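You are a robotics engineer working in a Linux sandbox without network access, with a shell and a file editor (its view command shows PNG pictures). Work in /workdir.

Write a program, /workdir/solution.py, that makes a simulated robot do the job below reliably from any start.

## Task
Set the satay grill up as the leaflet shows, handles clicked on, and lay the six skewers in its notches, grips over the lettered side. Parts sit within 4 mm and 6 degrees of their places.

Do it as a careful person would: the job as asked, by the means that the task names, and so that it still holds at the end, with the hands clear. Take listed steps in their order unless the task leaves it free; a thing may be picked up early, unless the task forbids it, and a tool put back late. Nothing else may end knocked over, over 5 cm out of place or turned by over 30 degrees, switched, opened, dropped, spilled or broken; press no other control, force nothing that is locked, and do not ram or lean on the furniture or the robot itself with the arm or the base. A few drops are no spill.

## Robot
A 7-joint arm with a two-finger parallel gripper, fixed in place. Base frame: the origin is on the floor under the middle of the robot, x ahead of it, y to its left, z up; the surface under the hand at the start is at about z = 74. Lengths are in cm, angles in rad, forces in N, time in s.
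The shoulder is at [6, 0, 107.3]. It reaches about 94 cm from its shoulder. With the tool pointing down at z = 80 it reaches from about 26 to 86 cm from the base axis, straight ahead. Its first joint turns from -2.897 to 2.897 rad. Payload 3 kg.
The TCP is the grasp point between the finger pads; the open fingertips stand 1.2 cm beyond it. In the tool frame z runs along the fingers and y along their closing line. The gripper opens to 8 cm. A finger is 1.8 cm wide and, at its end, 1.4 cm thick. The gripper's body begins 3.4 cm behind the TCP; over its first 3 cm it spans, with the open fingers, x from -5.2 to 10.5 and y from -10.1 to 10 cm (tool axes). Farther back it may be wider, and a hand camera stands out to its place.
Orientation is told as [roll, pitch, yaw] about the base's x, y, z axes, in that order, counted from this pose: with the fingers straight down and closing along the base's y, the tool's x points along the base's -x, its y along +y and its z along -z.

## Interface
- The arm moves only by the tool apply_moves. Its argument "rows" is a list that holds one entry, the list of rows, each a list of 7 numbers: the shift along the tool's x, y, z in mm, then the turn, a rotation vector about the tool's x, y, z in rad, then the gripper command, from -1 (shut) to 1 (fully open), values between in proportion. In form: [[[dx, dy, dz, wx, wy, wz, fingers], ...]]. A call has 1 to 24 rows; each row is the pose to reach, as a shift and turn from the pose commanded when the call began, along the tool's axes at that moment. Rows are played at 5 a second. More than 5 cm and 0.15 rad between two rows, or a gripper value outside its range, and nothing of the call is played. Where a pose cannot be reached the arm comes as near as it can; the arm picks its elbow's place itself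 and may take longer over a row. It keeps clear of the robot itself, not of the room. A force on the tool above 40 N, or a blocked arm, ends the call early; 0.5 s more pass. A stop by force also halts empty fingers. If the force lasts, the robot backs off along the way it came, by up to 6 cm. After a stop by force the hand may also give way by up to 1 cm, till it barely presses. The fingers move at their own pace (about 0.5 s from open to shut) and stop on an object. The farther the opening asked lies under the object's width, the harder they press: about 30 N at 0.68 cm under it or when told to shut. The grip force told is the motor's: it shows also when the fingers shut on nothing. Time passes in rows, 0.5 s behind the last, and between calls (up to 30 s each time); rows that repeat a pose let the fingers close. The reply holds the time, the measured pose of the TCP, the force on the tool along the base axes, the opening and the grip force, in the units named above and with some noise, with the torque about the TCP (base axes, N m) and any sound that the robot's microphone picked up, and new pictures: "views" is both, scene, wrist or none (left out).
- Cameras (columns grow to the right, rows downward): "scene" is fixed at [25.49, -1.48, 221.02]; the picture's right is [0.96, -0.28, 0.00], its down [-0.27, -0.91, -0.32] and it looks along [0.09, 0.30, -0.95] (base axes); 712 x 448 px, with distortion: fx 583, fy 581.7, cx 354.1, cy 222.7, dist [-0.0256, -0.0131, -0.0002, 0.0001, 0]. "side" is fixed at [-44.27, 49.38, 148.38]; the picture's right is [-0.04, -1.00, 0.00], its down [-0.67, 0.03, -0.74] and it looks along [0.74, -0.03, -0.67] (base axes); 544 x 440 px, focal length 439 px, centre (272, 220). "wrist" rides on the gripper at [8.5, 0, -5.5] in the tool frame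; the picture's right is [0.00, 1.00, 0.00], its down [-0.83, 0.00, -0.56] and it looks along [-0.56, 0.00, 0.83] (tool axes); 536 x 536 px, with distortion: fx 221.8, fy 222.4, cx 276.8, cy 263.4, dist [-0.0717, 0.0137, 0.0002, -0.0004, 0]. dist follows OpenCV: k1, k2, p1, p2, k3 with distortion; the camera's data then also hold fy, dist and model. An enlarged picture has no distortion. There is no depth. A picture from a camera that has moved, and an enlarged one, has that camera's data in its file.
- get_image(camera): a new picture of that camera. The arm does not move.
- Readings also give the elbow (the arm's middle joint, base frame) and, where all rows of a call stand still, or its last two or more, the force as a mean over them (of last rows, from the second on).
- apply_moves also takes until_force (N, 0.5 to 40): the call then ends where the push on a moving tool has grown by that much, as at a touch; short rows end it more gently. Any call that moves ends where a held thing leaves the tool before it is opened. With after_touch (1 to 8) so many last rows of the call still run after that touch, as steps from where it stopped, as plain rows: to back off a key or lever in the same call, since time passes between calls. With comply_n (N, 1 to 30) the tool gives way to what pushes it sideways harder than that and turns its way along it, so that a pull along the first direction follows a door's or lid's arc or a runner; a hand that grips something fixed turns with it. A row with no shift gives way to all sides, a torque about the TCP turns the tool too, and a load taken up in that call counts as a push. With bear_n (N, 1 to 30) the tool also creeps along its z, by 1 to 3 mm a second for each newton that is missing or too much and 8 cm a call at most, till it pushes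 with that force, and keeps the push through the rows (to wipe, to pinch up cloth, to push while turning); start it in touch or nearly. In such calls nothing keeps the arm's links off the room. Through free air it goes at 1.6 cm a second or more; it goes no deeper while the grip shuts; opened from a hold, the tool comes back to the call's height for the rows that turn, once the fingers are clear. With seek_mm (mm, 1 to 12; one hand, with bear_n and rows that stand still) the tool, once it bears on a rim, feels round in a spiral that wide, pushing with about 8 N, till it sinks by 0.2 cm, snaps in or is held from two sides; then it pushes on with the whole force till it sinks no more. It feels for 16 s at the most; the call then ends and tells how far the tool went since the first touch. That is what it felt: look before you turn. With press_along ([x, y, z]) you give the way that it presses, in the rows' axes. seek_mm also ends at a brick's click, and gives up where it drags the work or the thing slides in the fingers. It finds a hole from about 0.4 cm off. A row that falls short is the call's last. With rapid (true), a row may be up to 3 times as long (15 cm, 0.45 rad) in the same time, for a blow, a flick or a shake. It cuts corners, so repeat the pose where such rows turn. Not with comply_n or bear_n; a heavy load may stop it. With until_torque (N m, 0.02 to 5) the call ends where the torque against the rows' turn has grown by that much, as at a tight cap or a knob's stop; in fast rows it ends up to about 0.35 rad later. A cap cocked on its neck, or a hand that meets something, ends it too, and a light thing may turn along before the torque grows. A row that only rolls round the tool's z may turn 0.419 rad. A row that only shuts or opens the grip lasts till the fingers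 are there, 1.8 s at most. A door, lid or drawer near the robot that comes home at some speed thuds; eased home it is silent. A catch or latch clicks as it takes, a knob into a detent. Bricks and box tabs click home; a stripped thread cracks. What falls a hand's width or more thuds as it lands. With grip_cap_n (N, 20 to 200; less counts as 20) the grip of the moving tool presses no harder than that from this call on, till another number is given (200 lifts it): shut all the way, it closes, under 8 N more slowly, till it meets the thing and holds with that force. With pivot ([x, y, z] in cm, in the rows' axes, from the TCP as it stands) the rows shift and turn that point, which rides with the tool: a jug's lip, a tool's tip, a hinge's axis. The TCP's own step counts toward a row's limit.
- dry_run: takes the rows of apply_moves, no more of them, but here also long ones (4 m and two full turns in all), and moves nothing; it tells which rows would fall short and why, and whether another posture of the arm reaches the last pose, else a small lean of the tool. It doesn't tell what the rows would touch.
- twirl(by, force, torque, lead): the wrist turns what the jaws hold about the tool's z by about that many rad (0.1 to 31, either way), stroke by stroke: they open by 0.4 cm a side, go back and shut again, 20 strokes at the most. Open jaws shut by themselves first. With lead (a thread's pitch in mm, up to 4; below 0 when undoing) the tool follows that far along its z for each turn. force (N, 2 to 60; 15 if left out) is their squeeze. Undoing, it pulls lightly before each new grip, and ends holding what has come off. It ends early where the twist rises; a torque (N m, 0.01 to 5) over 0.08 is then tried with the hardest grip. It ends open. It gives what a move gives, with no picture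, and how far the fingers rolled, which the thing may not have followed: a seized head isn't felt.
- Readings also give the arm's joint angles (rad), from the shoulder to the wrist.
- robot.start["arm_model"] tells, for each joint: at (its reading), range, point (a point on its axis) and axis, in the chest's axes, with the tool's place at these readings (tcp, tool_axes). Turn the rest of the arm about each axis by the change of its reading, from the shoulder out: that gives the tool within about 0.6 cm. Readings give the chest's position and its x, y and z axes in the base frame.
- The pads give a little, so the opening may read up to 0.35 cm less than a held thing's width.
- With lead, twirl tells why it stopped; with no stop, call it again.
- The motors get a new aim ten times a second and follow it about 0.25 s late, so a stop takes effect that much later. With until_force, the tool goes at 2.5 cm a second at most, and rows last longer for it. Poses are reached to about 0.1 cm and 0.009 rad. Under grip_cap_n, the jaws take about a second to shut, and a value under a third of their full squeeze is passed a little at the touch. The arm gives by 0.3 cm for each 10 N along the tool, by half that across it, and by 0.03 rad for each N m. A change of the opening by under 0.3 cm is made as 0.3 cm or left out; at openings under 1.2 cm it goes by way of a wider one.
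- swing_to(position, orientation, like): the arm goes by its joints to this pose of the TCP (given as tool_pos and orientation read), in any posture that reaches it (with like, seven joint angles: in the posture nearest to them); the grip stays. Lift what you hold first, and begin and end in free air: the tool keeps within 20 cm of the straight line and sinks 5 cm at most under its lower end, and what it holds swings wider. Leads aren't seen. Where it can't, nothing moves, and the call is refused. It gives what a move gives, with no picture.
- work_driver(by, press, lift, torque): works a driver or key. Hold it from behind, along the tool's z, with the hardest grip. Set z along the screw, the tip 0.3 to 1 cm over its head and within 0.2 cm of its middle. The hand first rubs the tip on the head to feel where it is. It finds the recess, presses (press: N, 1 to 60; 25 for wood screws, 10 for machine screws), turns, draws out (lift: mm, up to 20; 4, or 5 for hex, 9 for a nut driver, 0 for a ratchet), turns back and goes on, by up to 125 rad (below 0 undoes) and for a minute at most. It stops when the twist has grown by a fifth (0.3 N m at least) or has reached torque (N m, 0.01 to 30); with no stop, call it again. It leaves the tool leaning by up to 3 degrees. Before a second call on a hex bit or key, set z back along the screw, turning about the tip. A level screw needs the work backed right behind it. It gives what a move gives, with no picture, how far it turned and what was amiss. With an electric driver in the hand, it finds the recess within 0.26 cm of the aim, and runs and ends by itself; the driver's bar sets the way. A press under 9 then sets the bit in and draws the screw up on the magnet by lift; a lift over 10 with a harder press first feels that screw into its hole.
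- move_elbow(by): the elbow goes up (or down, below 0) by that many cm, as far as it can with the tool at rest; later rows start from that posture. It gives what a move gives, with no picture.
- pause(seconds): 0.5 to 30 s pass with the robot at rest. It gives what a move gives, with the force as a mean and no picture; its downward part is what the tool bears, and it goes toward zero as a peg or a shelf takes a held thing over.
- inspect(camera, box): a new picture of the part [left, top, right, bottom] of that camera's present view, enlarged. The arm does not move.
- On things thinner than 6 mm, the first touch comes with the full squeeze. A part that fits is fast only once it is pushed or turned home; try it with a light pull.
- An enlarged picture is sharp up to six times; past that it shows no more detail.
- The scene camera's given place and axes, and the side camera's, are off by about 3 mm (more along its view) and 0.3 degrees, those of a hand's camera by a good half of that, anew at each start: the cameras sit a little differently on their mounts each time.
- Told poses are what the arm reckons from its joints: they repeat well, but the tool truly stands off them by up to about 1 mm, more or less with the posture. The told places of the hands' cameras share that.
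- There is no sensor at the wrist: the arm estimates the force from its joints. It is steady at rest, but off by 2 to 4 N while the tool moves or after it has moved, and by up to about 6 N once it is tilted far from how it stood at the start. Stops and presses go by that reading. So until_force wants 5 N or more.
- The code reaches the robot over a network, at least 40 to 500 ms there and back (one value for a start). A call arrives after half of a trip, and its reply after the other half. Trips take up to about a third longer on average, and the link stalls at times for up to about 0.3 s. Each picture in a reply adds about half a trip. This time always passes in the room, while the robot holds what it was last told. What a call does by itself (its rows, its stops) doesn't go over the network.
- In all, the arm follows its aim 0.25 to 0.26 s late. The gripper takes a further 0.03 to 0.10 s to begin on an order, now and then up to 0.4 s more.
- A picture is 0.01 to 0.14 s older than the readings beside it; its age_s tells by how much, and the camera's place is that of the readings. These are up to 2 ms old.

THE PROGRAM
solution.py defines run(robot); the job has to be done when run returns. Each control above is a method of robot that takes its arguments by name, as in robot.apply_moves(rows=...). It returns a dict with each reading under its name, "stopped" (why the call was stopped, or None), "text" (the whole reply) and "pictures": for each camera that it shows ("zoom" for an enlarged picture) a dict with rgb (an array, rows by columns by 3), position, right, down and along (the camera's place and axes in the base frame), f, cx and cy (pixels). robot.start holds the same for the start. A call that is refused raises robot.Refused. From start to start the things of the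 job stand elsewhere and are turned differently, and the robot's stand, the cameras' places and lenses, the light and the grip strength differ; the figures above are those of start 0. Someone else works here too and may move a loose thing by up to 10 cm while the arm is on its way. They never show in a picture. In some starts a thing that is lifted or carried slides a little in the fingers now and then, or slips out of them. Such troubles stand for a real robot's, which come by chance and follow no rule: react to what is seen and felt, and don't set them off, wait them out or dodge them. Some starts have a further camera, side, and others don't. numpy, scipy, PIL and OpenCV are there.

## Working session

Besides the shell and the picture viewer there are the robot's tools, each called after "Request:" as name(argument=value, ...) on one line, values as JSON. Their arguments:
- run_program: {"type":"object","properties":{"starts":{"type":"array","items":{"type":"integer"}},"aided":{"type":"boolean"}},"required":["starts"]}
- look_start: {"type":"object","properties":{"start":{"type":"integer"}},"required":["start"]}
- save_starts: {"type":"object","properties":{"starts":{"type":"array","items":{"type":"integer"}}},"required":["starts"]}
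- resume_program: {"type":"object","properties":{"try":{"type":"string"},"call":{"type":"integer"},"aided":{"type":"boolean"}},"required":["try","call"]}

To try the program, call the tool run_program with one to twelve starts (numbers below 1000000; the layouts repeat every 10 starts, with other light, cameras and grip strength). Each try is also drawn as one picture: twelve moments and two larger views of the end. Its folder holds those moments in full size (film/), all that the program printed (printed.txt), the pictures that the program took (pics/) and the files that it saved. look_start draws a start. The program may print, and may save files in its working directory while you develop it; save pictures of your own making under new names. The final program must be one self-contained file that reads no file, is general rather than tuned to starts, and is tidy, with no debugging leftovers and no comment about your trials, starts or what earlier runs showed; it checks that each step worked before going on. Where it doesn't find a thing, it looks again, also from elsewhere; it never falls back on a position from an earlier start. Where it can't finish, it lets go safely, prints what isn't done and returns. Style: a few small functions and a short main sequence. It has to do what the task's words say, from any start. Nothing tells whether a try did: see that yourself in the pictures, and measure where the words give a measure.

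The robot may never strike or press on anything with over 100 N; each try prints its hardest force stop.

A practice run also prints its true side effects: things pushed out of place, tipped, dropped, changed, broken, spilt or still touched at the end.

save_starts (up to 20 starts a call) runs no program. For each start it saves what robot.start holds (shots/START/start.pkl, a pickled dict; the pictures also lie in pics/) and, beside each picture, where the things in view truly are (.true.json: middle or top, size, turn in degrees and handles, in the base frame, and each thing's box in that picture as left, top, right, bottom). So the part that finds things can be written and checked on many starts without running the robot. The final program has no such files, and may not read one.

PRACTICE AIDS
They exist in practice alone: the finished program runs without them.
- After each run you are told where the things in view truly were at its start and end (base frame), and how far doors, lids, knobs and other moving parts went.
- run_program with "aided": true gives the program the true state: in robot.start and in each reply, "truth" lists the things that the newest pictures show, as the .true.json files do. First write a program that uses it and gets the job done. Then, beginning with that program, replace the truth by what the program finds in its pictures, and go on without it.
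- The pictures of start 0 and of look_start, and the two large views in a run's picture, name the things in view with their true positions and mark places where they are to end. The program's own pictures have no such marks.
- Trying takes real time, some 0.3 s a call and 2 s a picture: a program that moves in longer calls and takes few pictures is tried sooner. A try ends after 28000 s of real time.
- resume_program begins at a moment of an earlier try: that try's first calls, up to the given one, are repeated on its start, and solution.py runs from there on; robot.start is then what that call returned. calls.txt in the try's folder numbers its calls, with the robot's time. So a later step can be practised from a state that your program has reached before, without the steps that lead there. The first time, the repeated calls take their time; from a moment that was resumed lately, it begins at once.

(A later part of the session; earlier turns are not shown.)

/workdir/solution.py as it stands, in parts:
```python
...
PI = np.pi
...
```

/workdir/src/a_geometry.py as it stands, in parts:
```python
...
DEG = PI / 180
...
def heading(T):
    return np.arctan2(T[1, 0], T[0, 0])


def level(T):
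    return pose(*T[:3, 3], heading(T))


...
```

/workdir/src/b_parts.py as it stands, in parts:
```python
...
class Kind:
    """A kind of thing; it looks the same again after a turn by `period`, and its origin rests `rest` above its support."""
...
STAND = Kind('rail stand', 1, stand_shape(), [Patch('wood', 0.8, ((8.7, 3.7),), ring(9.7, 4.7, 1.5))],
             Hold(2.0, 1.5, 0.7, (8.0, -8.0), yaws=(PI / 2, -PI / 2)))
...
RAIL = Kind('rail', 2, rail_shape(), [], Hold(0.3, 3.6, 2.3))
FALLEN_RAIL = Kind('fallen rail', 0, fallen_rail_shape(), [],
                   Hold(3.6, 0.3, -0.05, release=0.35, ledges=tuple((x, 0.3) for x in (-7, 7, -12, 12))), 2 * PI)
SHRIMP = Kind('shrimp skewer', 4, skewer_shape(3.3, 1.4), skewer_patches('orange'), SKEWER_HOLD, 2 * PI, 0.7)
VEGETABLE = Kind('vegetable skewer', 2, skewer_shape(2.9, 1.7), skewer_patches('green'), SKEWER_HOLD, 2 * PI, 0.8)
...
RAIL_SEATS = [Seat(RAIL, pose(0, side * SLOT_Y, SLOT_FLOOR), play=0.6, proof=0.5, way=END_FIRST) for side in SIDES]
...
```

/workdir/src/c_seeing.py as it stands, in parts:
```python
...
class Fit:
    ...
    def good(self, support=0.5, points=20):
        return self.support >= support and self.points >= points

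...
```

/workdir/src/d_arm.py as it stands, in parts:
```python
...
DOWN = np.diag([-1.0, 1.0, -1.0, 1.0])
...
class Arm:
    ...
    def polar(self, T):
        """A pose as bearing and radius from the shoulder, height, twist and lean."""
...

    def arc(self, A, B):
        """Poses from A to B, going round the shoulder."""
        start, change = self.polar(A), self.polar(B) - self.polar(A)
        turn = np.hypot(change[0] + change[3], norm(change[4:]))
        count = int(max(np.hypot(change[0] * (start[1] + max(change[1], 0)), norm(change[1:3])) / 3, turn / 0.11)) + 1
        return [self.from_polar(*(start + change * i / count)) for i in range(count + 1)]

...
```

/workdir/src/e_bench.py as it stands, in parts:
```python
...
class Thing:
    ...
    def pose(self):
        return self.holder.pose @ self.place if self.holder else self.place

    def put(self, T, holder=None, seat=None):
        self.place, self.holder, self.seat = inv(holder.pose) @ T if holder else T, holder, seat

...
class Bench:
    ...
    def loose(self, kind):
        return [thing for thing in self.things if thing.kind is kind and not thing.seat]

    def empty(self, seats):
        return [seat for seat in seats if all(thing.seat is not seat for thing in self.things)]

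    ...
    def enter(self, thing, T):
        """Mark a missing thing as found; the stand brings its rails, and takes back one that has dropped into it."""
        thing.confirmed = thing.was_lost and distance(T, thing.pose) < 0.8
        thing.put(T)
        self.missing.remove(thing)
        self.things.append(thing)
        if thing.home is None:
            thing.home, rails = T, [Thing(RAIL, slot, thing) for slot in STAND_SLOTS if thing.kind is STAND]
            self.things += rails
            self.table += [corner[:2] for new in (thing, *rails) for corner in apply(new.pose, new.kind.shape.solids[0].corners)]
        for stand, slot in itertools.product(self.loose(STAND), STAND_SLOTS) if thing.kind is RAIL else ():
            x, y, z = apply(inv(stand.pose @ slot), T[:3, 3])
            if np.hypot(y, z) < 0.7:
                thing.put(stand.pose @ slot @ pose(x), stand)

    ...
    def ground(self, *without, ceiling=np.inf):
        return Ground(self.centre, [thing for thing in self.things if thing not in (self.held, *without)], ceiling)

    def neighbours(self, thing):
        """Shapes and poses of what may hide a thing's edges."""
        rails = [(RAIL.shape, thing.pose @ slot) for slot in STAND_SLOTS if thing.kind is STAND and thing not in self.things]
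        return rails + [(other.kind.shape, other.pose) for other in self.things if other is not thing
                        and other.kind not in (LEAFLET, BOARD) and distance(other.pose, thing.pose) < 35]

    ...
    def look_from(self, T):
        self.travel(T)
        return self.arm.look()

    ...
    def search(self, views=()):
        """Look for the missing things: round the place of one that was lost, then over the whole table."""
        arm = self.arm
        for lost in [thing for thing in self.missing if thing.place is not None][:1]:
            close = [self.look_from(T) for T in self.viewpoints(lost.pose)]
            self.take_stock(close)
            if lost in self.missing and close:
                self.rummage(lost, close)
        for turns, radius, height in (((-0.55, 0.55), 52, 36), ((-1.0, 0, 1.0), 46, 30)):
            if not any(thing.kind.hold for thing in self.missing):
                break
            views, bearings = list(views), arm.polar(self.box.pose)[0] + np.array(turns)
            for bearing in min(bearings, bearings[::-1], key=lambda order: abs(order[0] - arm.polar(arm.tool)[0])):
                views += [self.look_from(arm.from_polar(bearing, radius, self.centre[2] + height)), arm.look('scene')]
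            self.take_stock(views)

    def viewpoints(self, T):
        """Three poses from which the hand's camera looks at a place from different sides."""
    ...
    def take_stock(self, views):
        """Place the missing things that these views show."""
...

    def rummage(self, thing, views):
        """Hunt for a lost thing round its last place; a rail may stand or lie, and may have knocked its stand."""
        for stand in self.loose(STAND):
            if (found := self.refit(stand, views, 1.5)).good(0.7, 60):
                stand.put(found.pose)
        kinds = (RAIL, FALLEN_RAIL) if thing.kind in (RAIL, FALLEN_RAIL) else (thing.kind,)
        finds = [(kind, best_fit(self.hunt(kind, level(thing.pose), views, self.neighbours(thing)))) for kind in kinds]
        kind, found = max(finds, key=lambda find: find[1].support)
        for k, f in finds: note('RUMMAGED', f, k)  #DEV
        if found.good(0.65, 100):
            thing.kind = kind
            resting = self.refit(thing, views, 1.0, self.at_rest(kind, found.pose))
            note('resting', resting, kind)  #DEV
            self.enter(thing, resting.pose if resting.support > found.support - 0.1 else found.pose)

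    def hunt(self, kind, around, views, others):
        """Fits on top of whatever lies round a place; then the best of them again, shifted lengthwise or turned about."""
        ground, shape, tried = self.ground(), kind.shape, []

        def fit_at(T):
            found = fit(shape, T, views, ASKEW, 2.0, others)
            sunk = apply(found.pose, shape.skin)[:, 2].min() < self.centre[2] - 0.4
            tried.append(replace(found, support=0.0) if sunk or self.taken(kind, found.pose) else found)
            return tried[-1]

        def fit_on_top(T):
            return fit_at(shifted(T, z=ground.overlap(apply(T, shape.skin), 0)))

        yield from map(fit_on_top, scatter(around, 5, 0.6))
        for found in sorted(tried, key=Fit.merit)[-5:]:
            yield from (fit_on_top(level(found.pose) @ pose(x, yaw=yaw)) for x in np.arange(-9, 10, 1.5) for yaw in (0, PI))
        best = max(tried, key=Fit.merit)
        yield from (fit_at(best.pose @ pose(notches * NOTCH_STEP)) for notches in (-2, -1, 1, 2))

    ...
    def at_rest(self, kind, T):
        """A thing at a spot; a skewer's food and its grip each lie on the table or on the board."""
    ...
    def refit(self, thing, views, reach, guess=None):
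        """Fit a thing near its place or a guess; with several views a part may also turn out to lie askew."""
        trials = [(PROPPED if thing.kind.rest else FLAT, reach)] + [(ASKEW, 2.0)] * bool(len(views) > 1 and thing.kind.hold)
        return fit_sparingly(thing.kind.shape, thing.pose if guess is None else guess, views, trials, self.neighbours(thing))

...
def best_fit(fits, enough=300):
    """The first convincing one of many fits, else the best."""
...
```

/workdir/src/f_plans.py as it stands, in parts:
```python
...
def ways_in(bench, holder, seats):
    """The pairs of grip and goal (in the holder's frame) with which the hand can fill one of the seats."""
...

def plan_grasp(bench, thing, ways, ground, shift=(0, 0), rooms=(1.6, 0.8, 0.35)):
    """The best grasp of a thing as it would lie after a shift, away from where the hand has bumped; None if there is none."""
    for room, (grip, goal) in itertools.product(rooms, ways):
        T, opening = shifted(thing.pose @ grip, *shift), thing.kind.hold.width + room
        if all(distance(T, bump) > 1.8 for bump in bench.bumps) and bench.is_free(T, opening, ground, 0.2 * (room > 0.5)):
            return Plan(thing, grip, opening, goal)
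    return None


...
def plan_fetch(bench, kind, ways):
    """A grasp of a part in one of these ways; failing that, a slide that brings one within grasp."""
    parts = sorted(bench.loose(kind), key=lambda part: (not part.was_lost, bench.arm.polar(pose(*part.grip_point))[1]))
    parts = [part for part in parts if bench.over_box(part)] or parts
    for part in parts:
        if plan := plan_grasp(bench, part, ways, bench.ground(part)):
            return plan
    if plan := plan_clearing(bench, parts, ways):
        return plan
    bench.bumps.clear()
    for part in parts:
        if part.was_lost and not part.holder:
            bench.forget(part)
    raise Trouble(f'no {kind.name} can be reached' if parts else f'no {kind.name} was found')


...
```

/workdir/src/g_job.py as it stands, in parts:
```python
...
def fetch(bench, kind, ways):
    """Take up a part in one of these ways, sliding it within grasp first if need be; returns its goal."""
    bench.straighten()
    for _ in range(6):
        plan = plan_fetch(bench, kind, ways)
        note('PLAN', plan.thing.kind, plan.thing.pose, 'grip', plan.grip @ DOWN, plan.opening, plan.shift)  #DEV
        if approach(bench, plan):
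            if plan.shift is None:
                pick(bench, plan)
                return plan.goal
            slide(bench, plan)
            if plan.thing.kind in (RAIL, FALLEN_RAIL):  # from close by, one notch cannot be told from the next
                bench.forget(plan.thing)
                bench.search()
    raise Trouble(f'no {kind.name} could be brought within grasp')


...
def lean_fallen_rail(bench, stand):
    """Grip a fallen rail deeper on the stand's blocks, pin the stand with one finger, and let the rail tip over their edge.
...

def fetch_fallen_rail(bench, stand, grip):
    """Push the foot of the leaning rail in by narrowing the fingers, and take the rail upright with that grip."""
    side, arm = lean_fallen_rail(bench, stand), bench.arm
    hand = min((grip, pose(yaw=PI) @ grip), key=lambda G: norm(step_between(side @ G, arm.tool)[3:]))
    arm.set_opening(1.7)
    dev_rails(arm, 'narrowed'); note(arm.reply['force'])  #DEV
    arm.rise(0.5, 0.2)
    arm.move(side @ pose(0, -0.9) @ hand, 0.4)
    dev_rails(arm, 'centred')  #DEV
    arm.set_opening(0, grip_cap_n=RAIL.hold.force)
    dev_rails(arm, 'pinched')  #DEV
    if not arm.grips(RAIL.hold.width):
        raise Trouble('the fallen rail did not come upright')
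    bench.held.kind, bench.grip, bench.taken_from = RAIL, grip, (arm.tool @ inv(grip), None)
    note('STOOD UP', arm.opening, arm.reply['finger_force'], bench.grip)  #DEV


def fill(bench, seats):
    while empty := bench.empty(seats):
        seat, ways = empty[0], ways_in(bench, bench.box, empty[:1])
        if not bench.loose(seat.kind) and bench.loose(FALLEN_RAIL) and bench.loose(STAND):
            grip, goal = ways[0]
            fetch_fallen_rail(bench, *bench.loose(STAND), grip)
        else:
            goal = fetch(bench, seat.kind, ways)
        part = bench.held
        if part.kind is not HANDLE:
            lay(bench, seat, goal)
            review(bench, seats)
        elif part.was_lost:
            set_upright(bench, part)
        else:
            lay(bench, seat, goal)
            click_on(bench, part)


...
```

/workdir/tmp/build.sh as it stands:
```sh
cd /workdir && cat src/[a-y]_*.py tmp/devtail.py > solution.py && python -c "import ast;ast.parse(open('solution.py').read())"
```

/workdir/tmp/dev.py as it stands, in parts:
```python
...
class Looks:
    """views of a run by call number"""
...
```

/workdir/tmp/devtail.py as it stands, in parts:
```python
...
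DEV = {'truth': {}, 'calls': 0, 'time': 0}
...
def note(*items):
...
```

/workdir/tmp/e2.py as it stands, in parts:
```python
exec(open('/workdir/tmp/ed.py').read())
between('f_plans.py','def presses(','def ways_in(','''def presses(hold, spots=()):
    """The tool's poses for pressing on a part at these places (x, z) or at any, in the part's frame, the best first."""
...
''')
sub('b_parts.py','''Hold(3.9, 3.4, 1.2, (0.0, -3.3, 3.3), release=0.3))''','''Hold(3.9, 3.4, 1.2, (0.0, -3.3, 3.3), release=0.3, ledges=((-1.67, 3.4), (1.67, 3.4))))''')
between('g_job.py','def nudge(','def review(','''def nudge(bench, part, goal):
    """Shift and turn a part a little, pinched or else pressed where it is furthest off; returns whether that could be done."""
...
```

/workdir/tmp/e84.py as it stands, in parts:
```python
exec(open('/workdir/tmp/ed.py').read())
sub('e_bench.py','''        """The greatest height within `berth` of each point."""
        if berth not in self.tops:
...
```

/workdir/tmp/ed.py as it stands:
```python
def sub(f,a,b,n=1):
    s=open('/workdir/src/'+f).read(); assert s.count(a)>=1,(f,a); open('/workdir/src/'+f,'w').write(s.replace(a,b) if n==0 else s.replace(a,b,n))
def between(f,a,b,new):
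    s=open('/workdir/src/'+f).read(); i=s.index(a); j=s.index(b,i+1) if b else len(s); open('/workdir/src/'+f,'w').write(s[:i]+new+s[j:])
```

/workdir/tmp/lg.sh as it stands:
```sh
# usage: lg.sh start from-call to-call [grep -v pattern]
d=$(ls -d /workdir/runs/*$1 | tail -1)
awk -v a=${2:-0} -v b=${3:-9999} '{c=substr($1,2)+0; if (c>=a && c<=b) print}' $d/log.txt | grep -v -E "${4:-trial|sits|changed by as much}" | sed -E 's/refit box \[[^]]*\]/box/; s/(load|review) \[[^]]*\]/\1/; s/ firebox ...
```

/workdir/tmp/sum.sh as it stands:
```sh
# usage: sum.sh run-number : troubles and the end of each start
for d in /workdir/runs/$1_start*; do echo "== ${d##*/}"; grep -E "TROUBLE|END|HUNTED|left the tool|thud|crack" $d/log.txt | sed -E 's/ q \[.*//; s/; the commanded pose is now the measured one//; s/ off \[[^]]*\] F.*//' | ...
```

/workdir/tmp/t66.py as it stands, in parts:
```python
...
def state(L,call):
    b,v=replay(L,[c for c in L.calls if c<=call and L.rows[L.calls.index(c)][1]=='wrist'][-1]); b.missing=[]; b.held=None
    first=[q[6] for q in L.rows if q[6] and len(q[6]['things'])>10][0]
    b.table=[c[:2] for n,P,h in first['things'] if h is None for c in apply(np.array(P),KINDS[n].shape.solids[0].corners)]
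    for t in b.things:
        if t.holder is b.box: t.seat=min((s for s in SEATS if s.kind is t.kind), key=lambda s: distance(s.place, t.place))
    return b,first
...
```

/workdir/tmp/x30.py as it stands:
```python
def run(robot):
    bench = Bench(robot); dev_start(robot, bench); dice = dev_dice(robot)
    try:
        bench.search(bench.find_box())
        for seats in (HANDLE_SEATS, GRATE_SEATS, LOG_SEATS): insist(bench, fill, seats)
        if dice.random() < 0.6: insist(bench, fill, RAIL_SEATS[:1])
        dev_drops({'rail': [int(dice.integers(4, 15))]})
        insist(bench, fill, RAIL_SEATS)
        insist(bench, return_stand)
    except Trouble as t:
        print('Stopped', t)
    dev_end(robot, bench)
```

```bash
cd /workdir; cp old/final_v3.py solution.py; for s in 338 337; do c=$(grep -m1 FORCED runs/094_start$s/log.txt | sed -E 's/^\[([0-9]+).*/\1/'); echo "== $s $c"; W=150 sh tmp/lg.sh 094_start$s $((c-12)) $((c+50)) "trial|sits|changed by as much|refit box|finds" | head -34; done
```

```text
== 338 236
[226] review s=0.81 n=179 err=[0. 0. 0.1 0.2] log off [0.03 0.03 0. 0.13 -0.02 0.01]
[226] review s=0.75 n=179 err=[0. 0. 0.1 0.2] log off [-0.02 0.03 0. 0.18 -0.02 -0.03]
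[226] review s=0.95 n=143 err=[-0.1 0. 0.1 -0.3] log off [-0.1 -0.02 0. -0.3 0.05 0.02]
[226] review s=0.85 n=143 err=[0. -0.1 0.1 -0.2] log off [0.11 -0.02 0. -0.23 -0.02 0.01]
[226] PLAN rail [41.4 17.99 74.59 82.49 0.12 -0.07] grip [0. 0. 3.5 0. 0. 0.] 1.900 None
[229] locate [43.68 17.72 74.1 82.45 0.01 -0.03] s=1.00 n=158 rail stand
[229] locate [41.5 18.01 74.6 82.46 0.01 -0.04] s=0.97 n=431 err=[0. 0.1 0.1 0.5] rail
[231] locate [43.73 17.74 74.12 82.42 -0.17 0.01] s=0.99 n=106 rail stand
[231] locate [41.54 18.08 74.62 82.4 -0.16 0.01] s=0.99 n=394 err=[-0.1 0.1 0.1 0.4] rail
[234] pinch rail 0.020 0.280 38.900
[236] FORCED DROP rail [43.52 17.95 85.47 -97.14 0. 180.]
[237] TROUBLE the arm was stopped on its way (None)
[244] RUMMAGED [41.82 18.12 74.5 82.1 0.06 1.12] s=0.84 n=1146 err=[0. 0.2 0. 0.1] tilt=9 rail
[244] RUMMAGED [43.84 17.69 78.03 82.09 0.05 -10.4] s=0.68 n=631 fallen rail
[244] resting [41.89 18.09 74.06 81.98 0.03 0.06] s=0.80 n=1143 err=[0.1 0.3 -0.4 0.] tilt=9 rail
[244] PLAN rail stand [43.59 17.79 74.13 82.09 -0.14 0.12] grip [8. 0. 1.9 -90. 0. 0.] 3.600 [3.17 22.78]
[248] locate [43.61 17.73 74.14 82.12 0.01 0.13] s=0.96 n=101 rail stand
[250] locate [43.66 17.72 74.14 82.02 0.03 0.12] s=0.90 n=69 rail stand
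[254] pinch rail stand -0.020 1.930 38.900
[258] PLAN rail [49.04 40.26 74.64 82.02 0.03 0.12] grip [0. 0. 3.5 0. 0. 0.] 1.900 None
[261] locate [46.83 40.57 74.15 81.84 -0.05 0.08] s=0.99 n=162 rail stand
[261] locate [48.99 40.24 74.64 82.1 -0.04 0.08] s=0.97 n=427 err=[0. 0.1 0.1 0.1] rail
[263] locate [46.8 40.56 74.15 81.84 -0.16 0.] s=0.98 n=134 rail stand
[263] locate [49. 40.27 74.65 82.03 -0.14 0.] s=0.98 n=393 err=[0. 0.1 0.2 0.] rail
[267] pinch rail 0.030 0.280 39.100
[271] load s=0.98 n=268 err=[-0.1 0.1 0.2 0.3] rail moved [-0.02 -0.07 0. 0.05 0.01 0.03]
[273] load s=0.96 n=267 err=[-0.1 0. 0.2 0.3] rail moved [-0.01 -0.01 0. 0. 0.01 0.]
[284] load s=0.96 n=266 err=[-0.1 0.1 0.2 0.2] rail moved [-0.02 0. 0. 0. 0. 0.]
[284] lowered 0.074
== 337 232
[220] review s=0.92 n=179 err=[0. 0.1 0. 0.3] log off [-0.1 -0.02 0. 0.48 -0.03 -0.01]
[220] review s=0.94 n=143 err=[0. 0. 0. -0.3] log off [0.01 -0.01 0. -0.12 -0.05 0.01]
[220] review s=0.90 n=139 err=[0.1 0.1 0. 0.2] log off [0. -0.04 0. -0.57 0.01 -0.04]
[220] review s=0.81 n=179 err=[0.1 0. 0. 0.6] log off [0.05 0.05 0. -0.19 -0.02 0.02]
[220] PLAN rail [28.7 35.55 74.57 135.33 0.06 0.] grip [0. 0. 3.5 0. 0. 0.] 1.900 None
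[223] locate [30.32 37.22 74.07 135.31 -0.01 0.04] s=0.99 n=159 rail stand
[223] locate [28.78 35.65 74.57 135.33 0. 0.04] s=0.99 n=427 err=[0.1 0. 0.1 0.3] rail
[225] locate [30.36 37.26 74.09 135.23 -0.16 0.08] s=0.97 n=108 rail stand
[225] locate [28.8 35.67 74.59 135.32 -0.12 0.09] s=0.99 n=391 err=[0.1 0. 0.1 0.3] rail
[230] pinch rail -0.049 0.280 44.700
[232] FORCED DROP rail [31.52 38.59 91.36 -99.88 0. 179.67]
[233] reply thud at [32.14 39.23 91.31 -112.22 0.23 179.6] off [0.02 0.01 0. -0. 0. -0.] F [-0.8, -1.2, 1.1]
[233] TROUBLE the arm was stopped on its way (None)
[240] RUMMAGED [52.19 43.61 81.93 36.84 10.71 7.16] s=0.58 n=885 err=[11. 17.8 7.4 81.8] rail
[240] RUMMAGED [36.7 51.37 81.81 55.74 -0.82 -3.43] s=0.40 n=564 fallen rail
[258] PLAN rail stand [30.29 37.17 74.08 135.41 -0.16 0.01] grip [8. 0. 1.9 -90. 0. 0.] 3.600 [-1.76 -6.77]
[261] locate [30.32 37.19 74.1 135.41 0.05 0.02] s=0.99 n=114 rail stand
[263] locate [30.36 37.21 74.1 135.39 0.14 0.01] s=0.96 n=72 rail stand
[269] pinch rail stand 0.058 1.930 45.200
[272] PLAN rail [30.17 32.05 74.6 135.39 0.14 0.01] grip [0. 0. 3.5 0. 0. 0.] 1.900 None
[275] locate [28.62 30.45 74.11 135.39 0.12 0.01] s=0.82 n=166 rail stand
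[275] locate [30.18 32.07 74.61 135.38 0.12 0.01] s=1.00 n=427 err=[0.1 0. 0.1 0.4] rail
[277] locate [28.62 30.43 74.12 135.41 -0.01 -0.03] s=0.82 n=141 rail stand
[277] locate [30.17 32.08 74.62 135.37 0.01 -0.02] s=0.98 n=391 err=[0.1 0. 0.1 0.4] rail
```

```bash
cd /workdir; W=150 sh tmp/lg.sh 094_start338 285 345 "trial|sits|changed by as much|refit box|finds|review" | head -24; echo == 336;  c=$(grep -m1 FORCED runs/094_start336/log.txt | sed -E 's/^\[([0-9]+).*/\1/'); W=150 sh tmp/lg.sh 094_start336 $c 999 "trial|sits|changed by as much|refit box|finds|load|locate|review" | head -50
```

```text
[289] PLAN rail [41.89 18.09 74.06 81.98 0.03 0.06] grip [0. 0. 4.8 45. 0. 0.] 0.000 [-1.24 -3.8]
[292] locate [42.08 18.94 74.06 81.06 0.02 0.06] s=0.18 n=406 err=[-2.2 -11.8 -8.1 -4.9] rail
[292] TROUBLE the rail is not where it was
[299] RUMMAGED [34.18 -4.3 74.24 -90.22 0.26 2.52] s=0.56 n=1021 err=[21.5 -18.1 -8. 3.8] rail
[299] RUMMAGED [51.81 12.79 86.15 -92.81 0.86 -14.02] s=0.66 n=620 fallen rail
[299] resting [52.7 12.35 74.04 -89.03 0.03 0.01] s=0.11 n=342 fallen rail
[299] PLAN fallen rail [51.81 12.79 86.15 -92.81 0.86 -14.02] grip [0. 0. 1.15 0. 0. 0.] 5.200 None
[302] locate [51.9 12.89 86.14 -93.55 0.69 -14.03] s=0.50 n=208 fallen rail
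[302] TROUBLE the fallen rail is not where it was
[308] RUMMAGED [52.07 14.18 86.41 -92.52 2.41 13.06] s=0.61 n=1154 err=[1.8 -1.5 4.2 1.5] rail
[308] RUMMAGED [51.81 11.47 85.81 -93.89 -0.11 -6.69] s=0.62 n=641 fallen rail
[326] TROUBLE no rail was found
[332] RUMMAGED [52.08 14.24 86.4 -92.55 2.41 12.9] s=0.60 n=1155 err=[1.8 -1.5 4.2 1.5] rail
[332] RUMMAGED [51.83 11.43 85.79 -93.9 -0.2 -6.77] s=0.61 n=622 fallen rail
== 336
[251] FORCED DROP rail [14.58 41.09 85.54 -65.71 -0.37 180.]
[252] reply thud at [16.43 41.22 85.51 -78.59 -0.11 -179.77] off [-0. 0. 0.01 0. -0. -0.] F [-0.3, 0.0, -0.7]
[252] TROUBLE the arm was stopped on its way (None)
[260] RUMMAGED [14.42 43.23 77.77 125.82 12.85 -5.67] s=0.48 n=1159 err=[0. -1. 3.3 -6.2] rail
[260] RUMMAGED [20.24 36.2 79.33 -47.48 3.03 -48.59] s=0.42 n=598 fallen rail
[277] PLAN rail [15.15 43.87 74.65 131.93 0.12 0.09] grip [0. 0. 3.5 0. 0. 0.] 1.900 None
[285] pinch rail 0.035 0.300 25.900
[302] lowered 0.043
[307] TROUBLE no rail was found
[313] RUMMAGED [19.53 28.38 75.01 -45.05 0.04 6.73] s=0.44 n=1199 err=[2.9 -14.6 72.1 10.9] tilt=90 rail
[313] RUMMAGED [33.58 39.33 84.24 -51.5 -9.1 -19.34] s=0.53 n=327 fallen rail
[330] TROUBLE no rail was found
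[337] RUMMAGED [6.01 41.73 73.74 135.22 -0.08 0.09] s=0.51 n=1250 err=[21.6 -10.8 70.8 11.2] tilt=90 rail
[337] RUMMAGED [36.01 35.42 85.56 -54.76 -11.19 -18.16] s=0.55 n=300 fallen rail
[354] TROUBLE no rail was found
[361] RUMMAGED [6.17 41.6 73.75 -44.86 -0.03 0.98] s=0.44 n=1245 err=[21.4 -10.9 70.8 11.1] tilt=90 rail
[361] RUMMAGED [34.99 35.81 85.26 -60.29 -6.98 8.84] s=0.44 n=422 fallen rail
[379] TROUBLE no rail was found
[386] RUMMAGED [17.2 30.89 73.99 -45.1 -0.37 1.15] s=0.45 n=1228 err=[6.3 -14. 71.1 10.9] tilt=90 rail
[386] RUMMAGED [41.72 27.64 87.01 -60.33 -14.18 -16.69] s=0.73 n=163 fallen rail
[386] resting [43.5 28.34 74.1 -57.25 0.02 -0.02] s=0.36 n=106 fallen rail
[389] STRAIGHTEN [1.623, -0.401, -0.712, 2.36, -0.288, 1.112, 0.236]
[390] PLAN fallen rail [41.72 27.64 87.01 -60.33 -14.18 -16.69] grip [0. 0. 1.15 0. 0. 0.] 5.200 None
[393] TROUBLE the fallen rail is not where it was
[399] RUMMAGED [36.47 35.06 82.56 -43.09 -0.85 -18.52] s=0.88 n=246 err=[0. 1.1 0.4 -1.1] rail
[399] RUMMAGED [36.63 35.43 84.72 -43.57 -1.16 -0.4] s=0.54 n=522 fallen rail
[399] resting [37.3 35.86 74.09 -37.96 -0.03 -0.05] s=0.55 n=128 err=[-0.1 0. -8.1 4.] rail
[399] PLAN rail [36.47 35.06 82.56 -43.09 -0.85 -18.52] grip [0. 0. 3.5 0. 0. 0.] 1.900 None
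[408] pinch rail -0.102 0.530 25.900
[427] lowered 0.511
[434] TROUBLE a rail is not in its place
[440] RUMMAGED [36.29 35.1 81.39 138.28 -0.35 11.07] s=0.70 n=628 err=[0.2 13.8 -0.8 0.3] rail
[440] RUMMAGED [36.54 35.82 82.03 -42.1 -0.74 -7.74] s=0.57 n=654 fallen rail
[440] resting [37.16 36.02 74.1 139.33 -0.04 -0.02] s=0.49 n=100 err=[0.2 12.5 -8.1 1.3] rail
[440] PLAN rail [36.29 35.1 81.39 138.28 -0.35 11.07] grip [0. 0. 3.5 0. 0. 0.] 1.900 None
[447] pinch rail -0.009 0.460 26.500
[448] reply stopped in row 3: the held thing left the tool at [37.07 35.02 88.56 -42.38 0.52 168.88] off [0.02 -0.47 2.95 -0.01 0. -0.] F [0.8, -0.2, 
[448] TROUBLE the arm was stopped on its way (stopped in row 3: the held thing left the tool)
[456] RUMMAGED [37.17 34.92 81.07 138.52 -0.18 -1.22] s=0.62 n=539 err=[-0.5 13.3 -1.1 0.5] rail
[456] RUMMAGED [39.43 33.91 81.17 -42.54 -1.11 12.84] s=0.65 n=512 fallen rail
[456] resting [40.19 35.22 74.1 -42.68 -0.01 0.] s=0.83 n=69 fallen rail
[456] TROUBLE no fallen rail can be reached
[463] RUMMAGED [36.6 35.26 80.97 -42.39 2.08 0.89] s=0.67 n=512 err=[0.2 13.4 -1.2 -0.4] rail
[463] RUMMAGED [37.94 36.7 84.34 137.46 0.18 -3.04] s=0.60 n=554 fallen rail
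[463] resting [36.7 35.62 74.1 -44.17 0.01 0.] s=0.77 n=75 err=[0.3 13.1 -8.1 -2.2] rail
[463] TROUBLE no rail can be reached
[463] END worst 43.02 rail0 [0.1 12.6 0.] a0 t0; vege-7 [24.3 14.7 -10.3] a-74 t0; shri-11 [41.8 -3.2 -9.5] a89 t0; shri-2 [32.8 -3.2 -9.5] a89 t0; ve
```

```bash
cd /workdir; cat > tmp/t92.py <<'EOF'
import glob,re,json,os,numpy as np
rows=[]
for d in sorted(glob.glob('/workdir/runs/0[5-9]*')):
    if not os.path.exists(d+'/truths.txt') or not os.path.exists(d+'/log.txt'): continue
    L=[l for l in open(d+'/log.txt') if 'RUMMAGED' in l and l.rstrip().endswith('rail')]
    if not L: continue
    T=[json.loads(l) for l in open(d+'/truths.txt')]
    for a,b in zip(L[::2],L[1::2]):
        c=[]
        for l in (a,b):
            m=re.match(r'\[(\d+) .*?RUMMAGED \[([^\]]*)\] s=([\d.]+) n=(\d+)',l); c.append((float(m[3]),int(m[4]),np.array(m[2].split(),float),int(m[1]),'fallen' in l))
        s,n,p,call,fallen=max(c,key=lambda x:x[0])
        tr=[t for k,ts in T if call-8<=k<=call for t in ts if 'rail' in t['name']]
        mid=p[:3]+[0,0,0.15 if fallen else 1.8]
        if not tr: continue
        t=min(tr,key=lambda t:np.linalg.norm(np.array(t['centre'])-mid)); e=np.linalg.norm(np.array(t['centre'])-mid)
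        ok=e<1.5 and (t['tilt']>45)==fallen
        rows.append((round(s,2),n,'F' if fallen else 'U',round(p[2]-74,1),round(e,1),ok,os.path.basename(d)))
print('true  ',' '.join(f'{s}{k}/{n}@{z}' for s,n,k,z,e,ok,d in sorted(set(r[:6]+('',) for r in rows)) if ok))
print('false ',' '.join(f'{s}{k}/{n}@{z}e{e}' for s,n,k,z,e,ok,d in sorted(set(r[:6]+('',) for r in rows)) if not ok and s>=0.58))
EOF
python3 tmp/t92.py
```

```text
true   0.7F/632@0.0 0.7F/678@-0.0 0.71F/675@0.0 0.71F/677@0.1 0.71F/700@0.0 0.76U/1049@7.6 0.81U/1154@1.1 0.82U/1098@0.8 0.83U/1111@0.6 0.83U/1271@1.1 0.84F/563@0.8 0.84U/1099@0.6 0.84U/1106@0.5 0.84U/1146@0.5 0.84U/1160@0.7 0.84U/1191@1.0 0.84U/1193@1.0 0.85U/915@7.3 0.85U/942@7.3 0.85U/950@7.3 0.85U/1097@0.6 0.85U/1103@0.5 0.85U/1292@-0.1 0.85U/1301@1.8 0.86F/435@0.8 0.86U/921@7.3 0.86U/932@7.3 0.86U/1093@0.6 0.86U/1096@0.5 0.86U/1097@0.5 0.86U/1097@0.8 0.86U/1147@0.6 0.86U/1226@1.4 0.86U/1254@1.7 0.86U/1256@1.2 0.87U/1111@0.5 0.87U/1132@0.6 0.87U/1214@1.1 0.88U/246@8.6 0.88F/803@0.1 0.88U/1096@0.5 0.88U/1096@0.6 0.88U/1158@0.7 0.89F/425@0.4 0.89F/429@0.8 0.89F/774@2.1 0.89U/1082@0.5 0.9U/1079@0.5 0.9U/1146@0.6 0.91F/708@1.6 0.91F/716@0.1 0.91F/724@0.1 0.91U/1133@0.5 0.92F/725@0.1 0.93F/723@0.1 0.93F/724@0.1 0.93F/725@0.1 0.93F/725@0.1 0.94F/725@0.1 0.94F/802@0.1 0.96F/654@0.1 0.96F/712@3.5 0.96F/771@1.8 0.96F/804@0.0 0.97F/605@0.0 0.97F/607@0.1 0.97F/616@0.0 0.97F/661@0.1 0.97F/664@0.1 0.97F/720@0.1 0.97F/787@0.0 0.97F/803@0.0 0.98F/497@0.2 0.98F/501@0.2 0.98F/503@0.2 0.98F/504@0.2 0.98F/604@0.0 0.98F/652@0.1 0.98F/660@0.1 0.98F/661@0.1 0.98F/661@0.1 0.98F/662@0.1 0.98F/664@0.1 0.98F/744@0.1 0.98F/764@1.8 0.98F/767@-0.1 0.98F/800@0.1 0.98F/804@0.1 0.98F/804@0.1 0.98F/807@0.1 0.99F/379@1.8 0.99F/503@0.2 0.99F/507@0.1 0.99F/640@1.2 0.99F/662@0.1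 0.99F/664@1.8 0.99F/714@1.8 0.99F/784@-0.0 0.99F/805@0.1 1.0F/489@2.2 1.0F/606@1.8 1.0F/657@1.7 1.0F/703@9.1
false  0.58F/333@11.4e12.3 0.58U/885@7.9e22.2 0.6F/285@13.1e14.6 0.6F/361@11.4e12.3 0.6F/384@11.8e15.4 0.61F/622@11.8e5.2 0.62F/633@11.8e5.2 0.62F/641@11.8e5.2 0.62F/645@11.8e5.2 0.62U/1147@12.4e4.8 0.63F/603@11.5e2.2 0.63F/644@0.1e5.8 0.64F/620@11.2e1.9 0.64U/1299@-0.1e23.7 0.65F/512@7.2e13.1 0.65U/772@10.1e9.7 0.66F/620@12.2e4.3 0.67U/512@7.0e13.5 0.68U/311@9.4e18.5 0.7U/628@7.4e13.8 0.71U/862@10.0e9.6 0.73F/163@13.0e9.9 0.74U/796@7.7e18.5 0.74U/1197@10.5e19.6 0.75U/853@6.5e4.2 0.75U/1219@10.5e20.6 0.75U/1220@10.6e19.9 0.76F/747@1.6e4.5 0.77U/826@7.4e18.0 0.78U/770@7.2e18.3 0.81U/806@6.0e3.9 0.85F/206@1.5e1.4 0.92U/143@0.6e17.5
```

```bash
cd /workdir; cat > tmp/e1.py <<'EOF'
exec(open('/workdir/tmp/ed.py').read())
sub('e_bench.py', '''            if np.hypot(y, z) < 0.7:
''', '''            if max(abs(y), abs(z)) < 0.8:
''')
sub('e_bench.py', '''            close = [self.look_from(T) for T in self.viewpoints(lost.pose)]
            self.take_stock(close)
            if lost in self.missing and close:
                self.rummage(lost, close)
''', '''            self.rummage(lost)
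''')
s=open('/workdir/src/e_bench.py').read()
a=s.index('    def rummage('); b=s.index('    def hunt(')
s=s[:a]+'''    def rummage(self, thing):
        """Hunt for a lost thing round its last place; a rail may stand or lie, and may have gone along with its stand."""
        is_rail, finds = thing.kind in RAILS, []
        for place in [thing.pose] + [stand.pose for stand in self.loose(STAND) if is_rail]:
            views = [self.look_from(T) for T in self.viewpoints(place)]
            self.take_stock(views)
            if thing not in self.missing or not views:
                return
            for stand in self.loose(STAND):
                if (found := self.refit(stand, views, 1.5)).good(0.7, 60):
                    stand.put(found.pose)
            finds += [(best_fit(self.hunt(kind, level(place), views, self.neighbours(thing))), kind, views)
                      for kind in (RAILS if is_rail else [thing.kind])]
            for f, k, _ in finds[-1 - is_rail:]: note('RUMMAGED', f, k)  #DEV
            found, kind, views = max(finds, key=lambda find: find[0].support)
            if found.good(0.8, 100):
                break
        if found.good(0.65, 100):
            thing.kind = kind
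            resting = self.refit(thing, views, 1.0, self.at_rest(kind, found.pose))
            note('resting', resting, kind)  #DEV
            self.enter(thing, resting.pose if resting.support > found.support - 0.1 else found.pose)

'''+s[b:]
open('/workdir/src/e_bench.py','w').write(s)
sub('b_parts.py', '''SHRIMP = Kind(''', '''RAILS = (RAIL, FALLEN_RAIL)
SHRIMP = Kind(''')
sub('g_job.py', '''plan.thing.kind in (RAIL, FALLEN_RAIL):''', '''plan.thing.kind in RAILS:''')
sub('d_arm.py', '''    def arc(self, A, B):''', '''    def turn(self, A, B):
        """How far the tool turns about the vertical on its way from A to B."""
        bearing, _, _, twist, *_ = self.polar(B) - self.polar(A)
        return abs(bearing + twist)

    def arc(self, A, B):''')
sub('d_arm.py', '''        turn = np.hypot(change[0] + change[3], norm(change[4:]))
''', '''        turn = np.hypot(self.turn(A, B), norm(change[4:]))
''')
sub('f_plans.py', '''    for part in parts:
        if plan := plan_grasp(bench, part, ways, bench.ground(part)):
''', '''    for part in parts:
        if kind is RAIL:  # it starts at the table's edge, and should not swing out over it
            ways = sorted(ways, key=lambda way: bench.arm.turn(part.pose @ way[0], bench.box.pose @ way[1] @ way[0]))
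        if plan := plan_grasp(bench, part, ways, bench.ground(part)):
''')
sub('g_job.py', '''def fetch_fallen_rail(bench, stand, grip):
    """Push the foot of the leaning rail in by narrowing the fingers, and take the rail upright with that grip."""
    side, arm = lean_fallen_rail(bench, stand), bench.arm
''', '''def fetch_fallen_rail(bench, stand, ways):
    """Push the foot of the leaning rail in by narrowing the fingers, and take it upright in one of the ways; returns its goal."""
    side, arm = lean_fallen_rail(bench, stand), bench.arm
    grip, goal = min(ways, key=lambda way: arm.turn(arm.tool, bench.box.pose @ way[1] @ way[0]))
''')
sub('g_job.py', '''    note('STOOD UP', arm.opening, arm.reply['finger_force'], bench.grip)  #DEV
''', '''    note('STOOD UP', arm.opening, arm.reply['finger_force'], bench.grip)  #DEV
    return goal
''')
sub('g_job.py', '''            grip, goal = ways[0]
            fetch_fallen_rail(bench, *bench.loose(STAND), grip)
''', '''            goal = fetch_fallen_rail(bench, *bench.loose(STAND), ways)
''')
EOF
python3 tmp/e1.py; sh tmp/build.sh; grep -n "def search" -A16 src/e_bench.py; grep -h "STOOD UP" runs/094*/log.txt
```

```text
272:    def search(self, views=()):
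273-        """Look for the missing things: round the place of one that was lost, then over the whole table."""
274-        arm = self.arm
275-        for lost in [thing for thing in self.missing if thing.place is not None][:1]:
276-            self.rummage(lost)
277-        for turns, radius, height in (((-0.55, 0.55), 52, 36), ((-1.0, 0, 1.0), 46, 30)):
278-            if not any(thing.kind.hold for thing in self.missing):
279-                break
280-            views, bearings = list(views), arm.polar(self.box.pose)[0] + np.array(turns)
281-            for bearing in min(bearings, bearings[::-1], key=lambda order: abs(order[0] - arm.polar(arm.tool)[0])):
282-                views += [self.look_from(arm.from_polar(bearing, radius, self.centre[2] + height)), arm.look('scene')]
283-            self.take_stock(views)
284-
285-    def viewpoints(self, T):
286-        """Three poses from which the hand's camera looks at a place from different sides."""
287-        bearing, radius = self.arm.polar(T)[:2]
288-        ground = self.ground()
[378 598s] STOOD UP 0.290 40.000 [0. 0. 3.5 180. 0. 180.]
[516 1011s] STOOD UP 0.290 30.200 [0. 0. 3.5 180. 0. 180.]
[453 902s] STOOD UP 0.290 37.100 [0. 0. 3.5 180. 0. 180.]
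[333 562s] STOOD UP 0.300 31.100 [0. 0. 3.5 180. 0. 180.]
[370 654s] STOOD UP 0.270 39.400 [0. 0. 3.5 180. 0. 180.]
[385 729s] STOOD UP 0.270 35.400 [0. 0. 3.5 180. 0. 180.]
[346 561s] STOOD UP 0.280 37.100 [0. 0. 3.5 180. 0. 180.]
```

```bash
cd /workdir; grep -h "PLAN rail \[.*None" runs/0[5-9]*/log.txt | sed -E 's/.*grip \[([^]]*)\].*/\1/' | sort | uniq -c | sort -rn | head -5
cat > tmp/t93.py <<'EOF'
exec(open('/workdir/tmp/t66.py').read().split('rng=')[0])
for s in sys.argv[1:]:
    L=Looks(s)
    plans=[int(m.group(1)) for l in open(L.dir+'/log.txt') for m in [re.match(r'\[(\d+) \d+s\] PLAN rail \[.*None',l)] if m]
    out=[]
    for c in plans[:1]+plans[-1:]:
        b,first=state(L,c+4); ways=ways_in(b,b.box,b.empty(RAIL_SEATS)[:1]); p=plan_fetch(b,RAIL,ways)
        if p.shift is not None: continue
        old=plan_grasp(b,p.thing,ways,b.ground(p.thing))
        out.append([(round(b.arm.turn(q.tool,b.box.pose@q.goal@q.grip)/DEG), round(heading(q.grip@DOWN)/DEG), round(b.arm.polar(b.box.pose@q.goal@q.grip)[3]/DEG)) for q in (old,p)])
    print(s,out)
EOF
python3 tmp/t93.py 091_start22{0,1,2,3,4,5,7,8,9}
```

```text
    241 0. 0. 3.5 0. 0. 0.
      1 0. 0. 3.5 180. 0. 0.
091_start220 [[(185, 0, -97), (5, 0, 83)], [(185, 0, -96), (5, 0, 84)]]
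091_start221 [[(181, 0, -80), (1, 180, -80)], [(181, 0, -82), (1, 180, -82)]]
091_start222 [[(181, 0, -92), (1, 0, 88)], [(180, 0, -91), (0, 0, 89)]]
091_start223 [[(0, 0, 68), (0, 0, 68)], [(180, 0, -107), (0, 0, 73)]]
091_start224 [[(172, 0, -61), (8, 180, -61)], [(172, 0, -67), (8, 0, 113)]]
091_start225 [[(176, 0, -84), (4, 0, 96)], [(176, 0, -85), (4, 0, 95)]]
091_start227 [[(172, 0, -91), (8, 0, 89)], [(172, 0, -91), (8, 180, -91)]]
091_start228 [[(4, 0, 67), (4, 0, 67)], [(4, 0, 72), (4, 0, 72)]]
091_start229 [[(0, 0, 84), (0, 0, 84)], [(1, 0, 82), (1, 0, 82)]]
```

```bash
cd /workdir; cat > tmp/e1.py <<'EOF'
exec(open('/workdir/tmp/ed.py').read())
sub('f_plans.py', '''            ways = sorted(ways, key=lambda way: bench.arm.turn(part.pose @ way[0], bench.box.pose @ way[1] @ way[0]))
''', '''            ways = sorted(ways, key=lambda way: swings(bench, part.pose @ way[0], *way))
''')
sub('f_plans.py', '''def plan_grasp(''', '''def swings(bench, tool, grip, goal):
    """Whether it takes more than a quarter turn from a pose of the tool to this way into the firebox."""
    return bench.arm.turn(tool, bench.box.pose @ goal @ grip) > PI / 2


def plan_grasp(''')
sub('g_job.py', '''key=lambda way: arm.turn(arm.tool, bench.box.pose @ way[1] @ way[0]))''', '''key=lambda way: swings(bench, arm.tool, *way))''')
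EOF
python3 tmp/e1.py; python3 tmp/t93.py 091_start22{0,1,2,3,4,5,7,8,9}; sh tmp/build.sh; cat tmp/x30.py >> solution.py
```

```text
091_start220 [[(185, 0, -97), (5, 0, 83)], [(185, 0, -96), (5, 0, 84)]]
091_start221 [[(181, 0, -80), (1, 0, 100)], [(181, 0, -82), (1, 0, 98)]]
091_start222 [[(181, 0, -92), (1, 0, 88)], [(180, 0, -91), (0, 0, 89)]]
091_start223 [[(0, 0, 68), (0, 0, 68)], [(180, 0, -107), (0, 0, 73)]]
091_start224 [[(172, 0, -61), (8, 0, 119)], [(172, 0, -67), (8, 0, 113)]]
091_start225 [[(176, 0, -84), (4, 0, 96)], [(176, 0, -85), (4, 0, 95)]]
091_start227 [[(172, 0, -91), (8, 0, 89)], [(172, 0, -91), (8, 0, 89)]]
091_start228 [[(4, 0, 67), (4, 0, 67)], [(4, 0, 72), (4, 0, 72)]]
091_start229 [[(0, 0, 84), (0, 0, 84)], [(1, 0, 82), (1, 0, 82)]]
```

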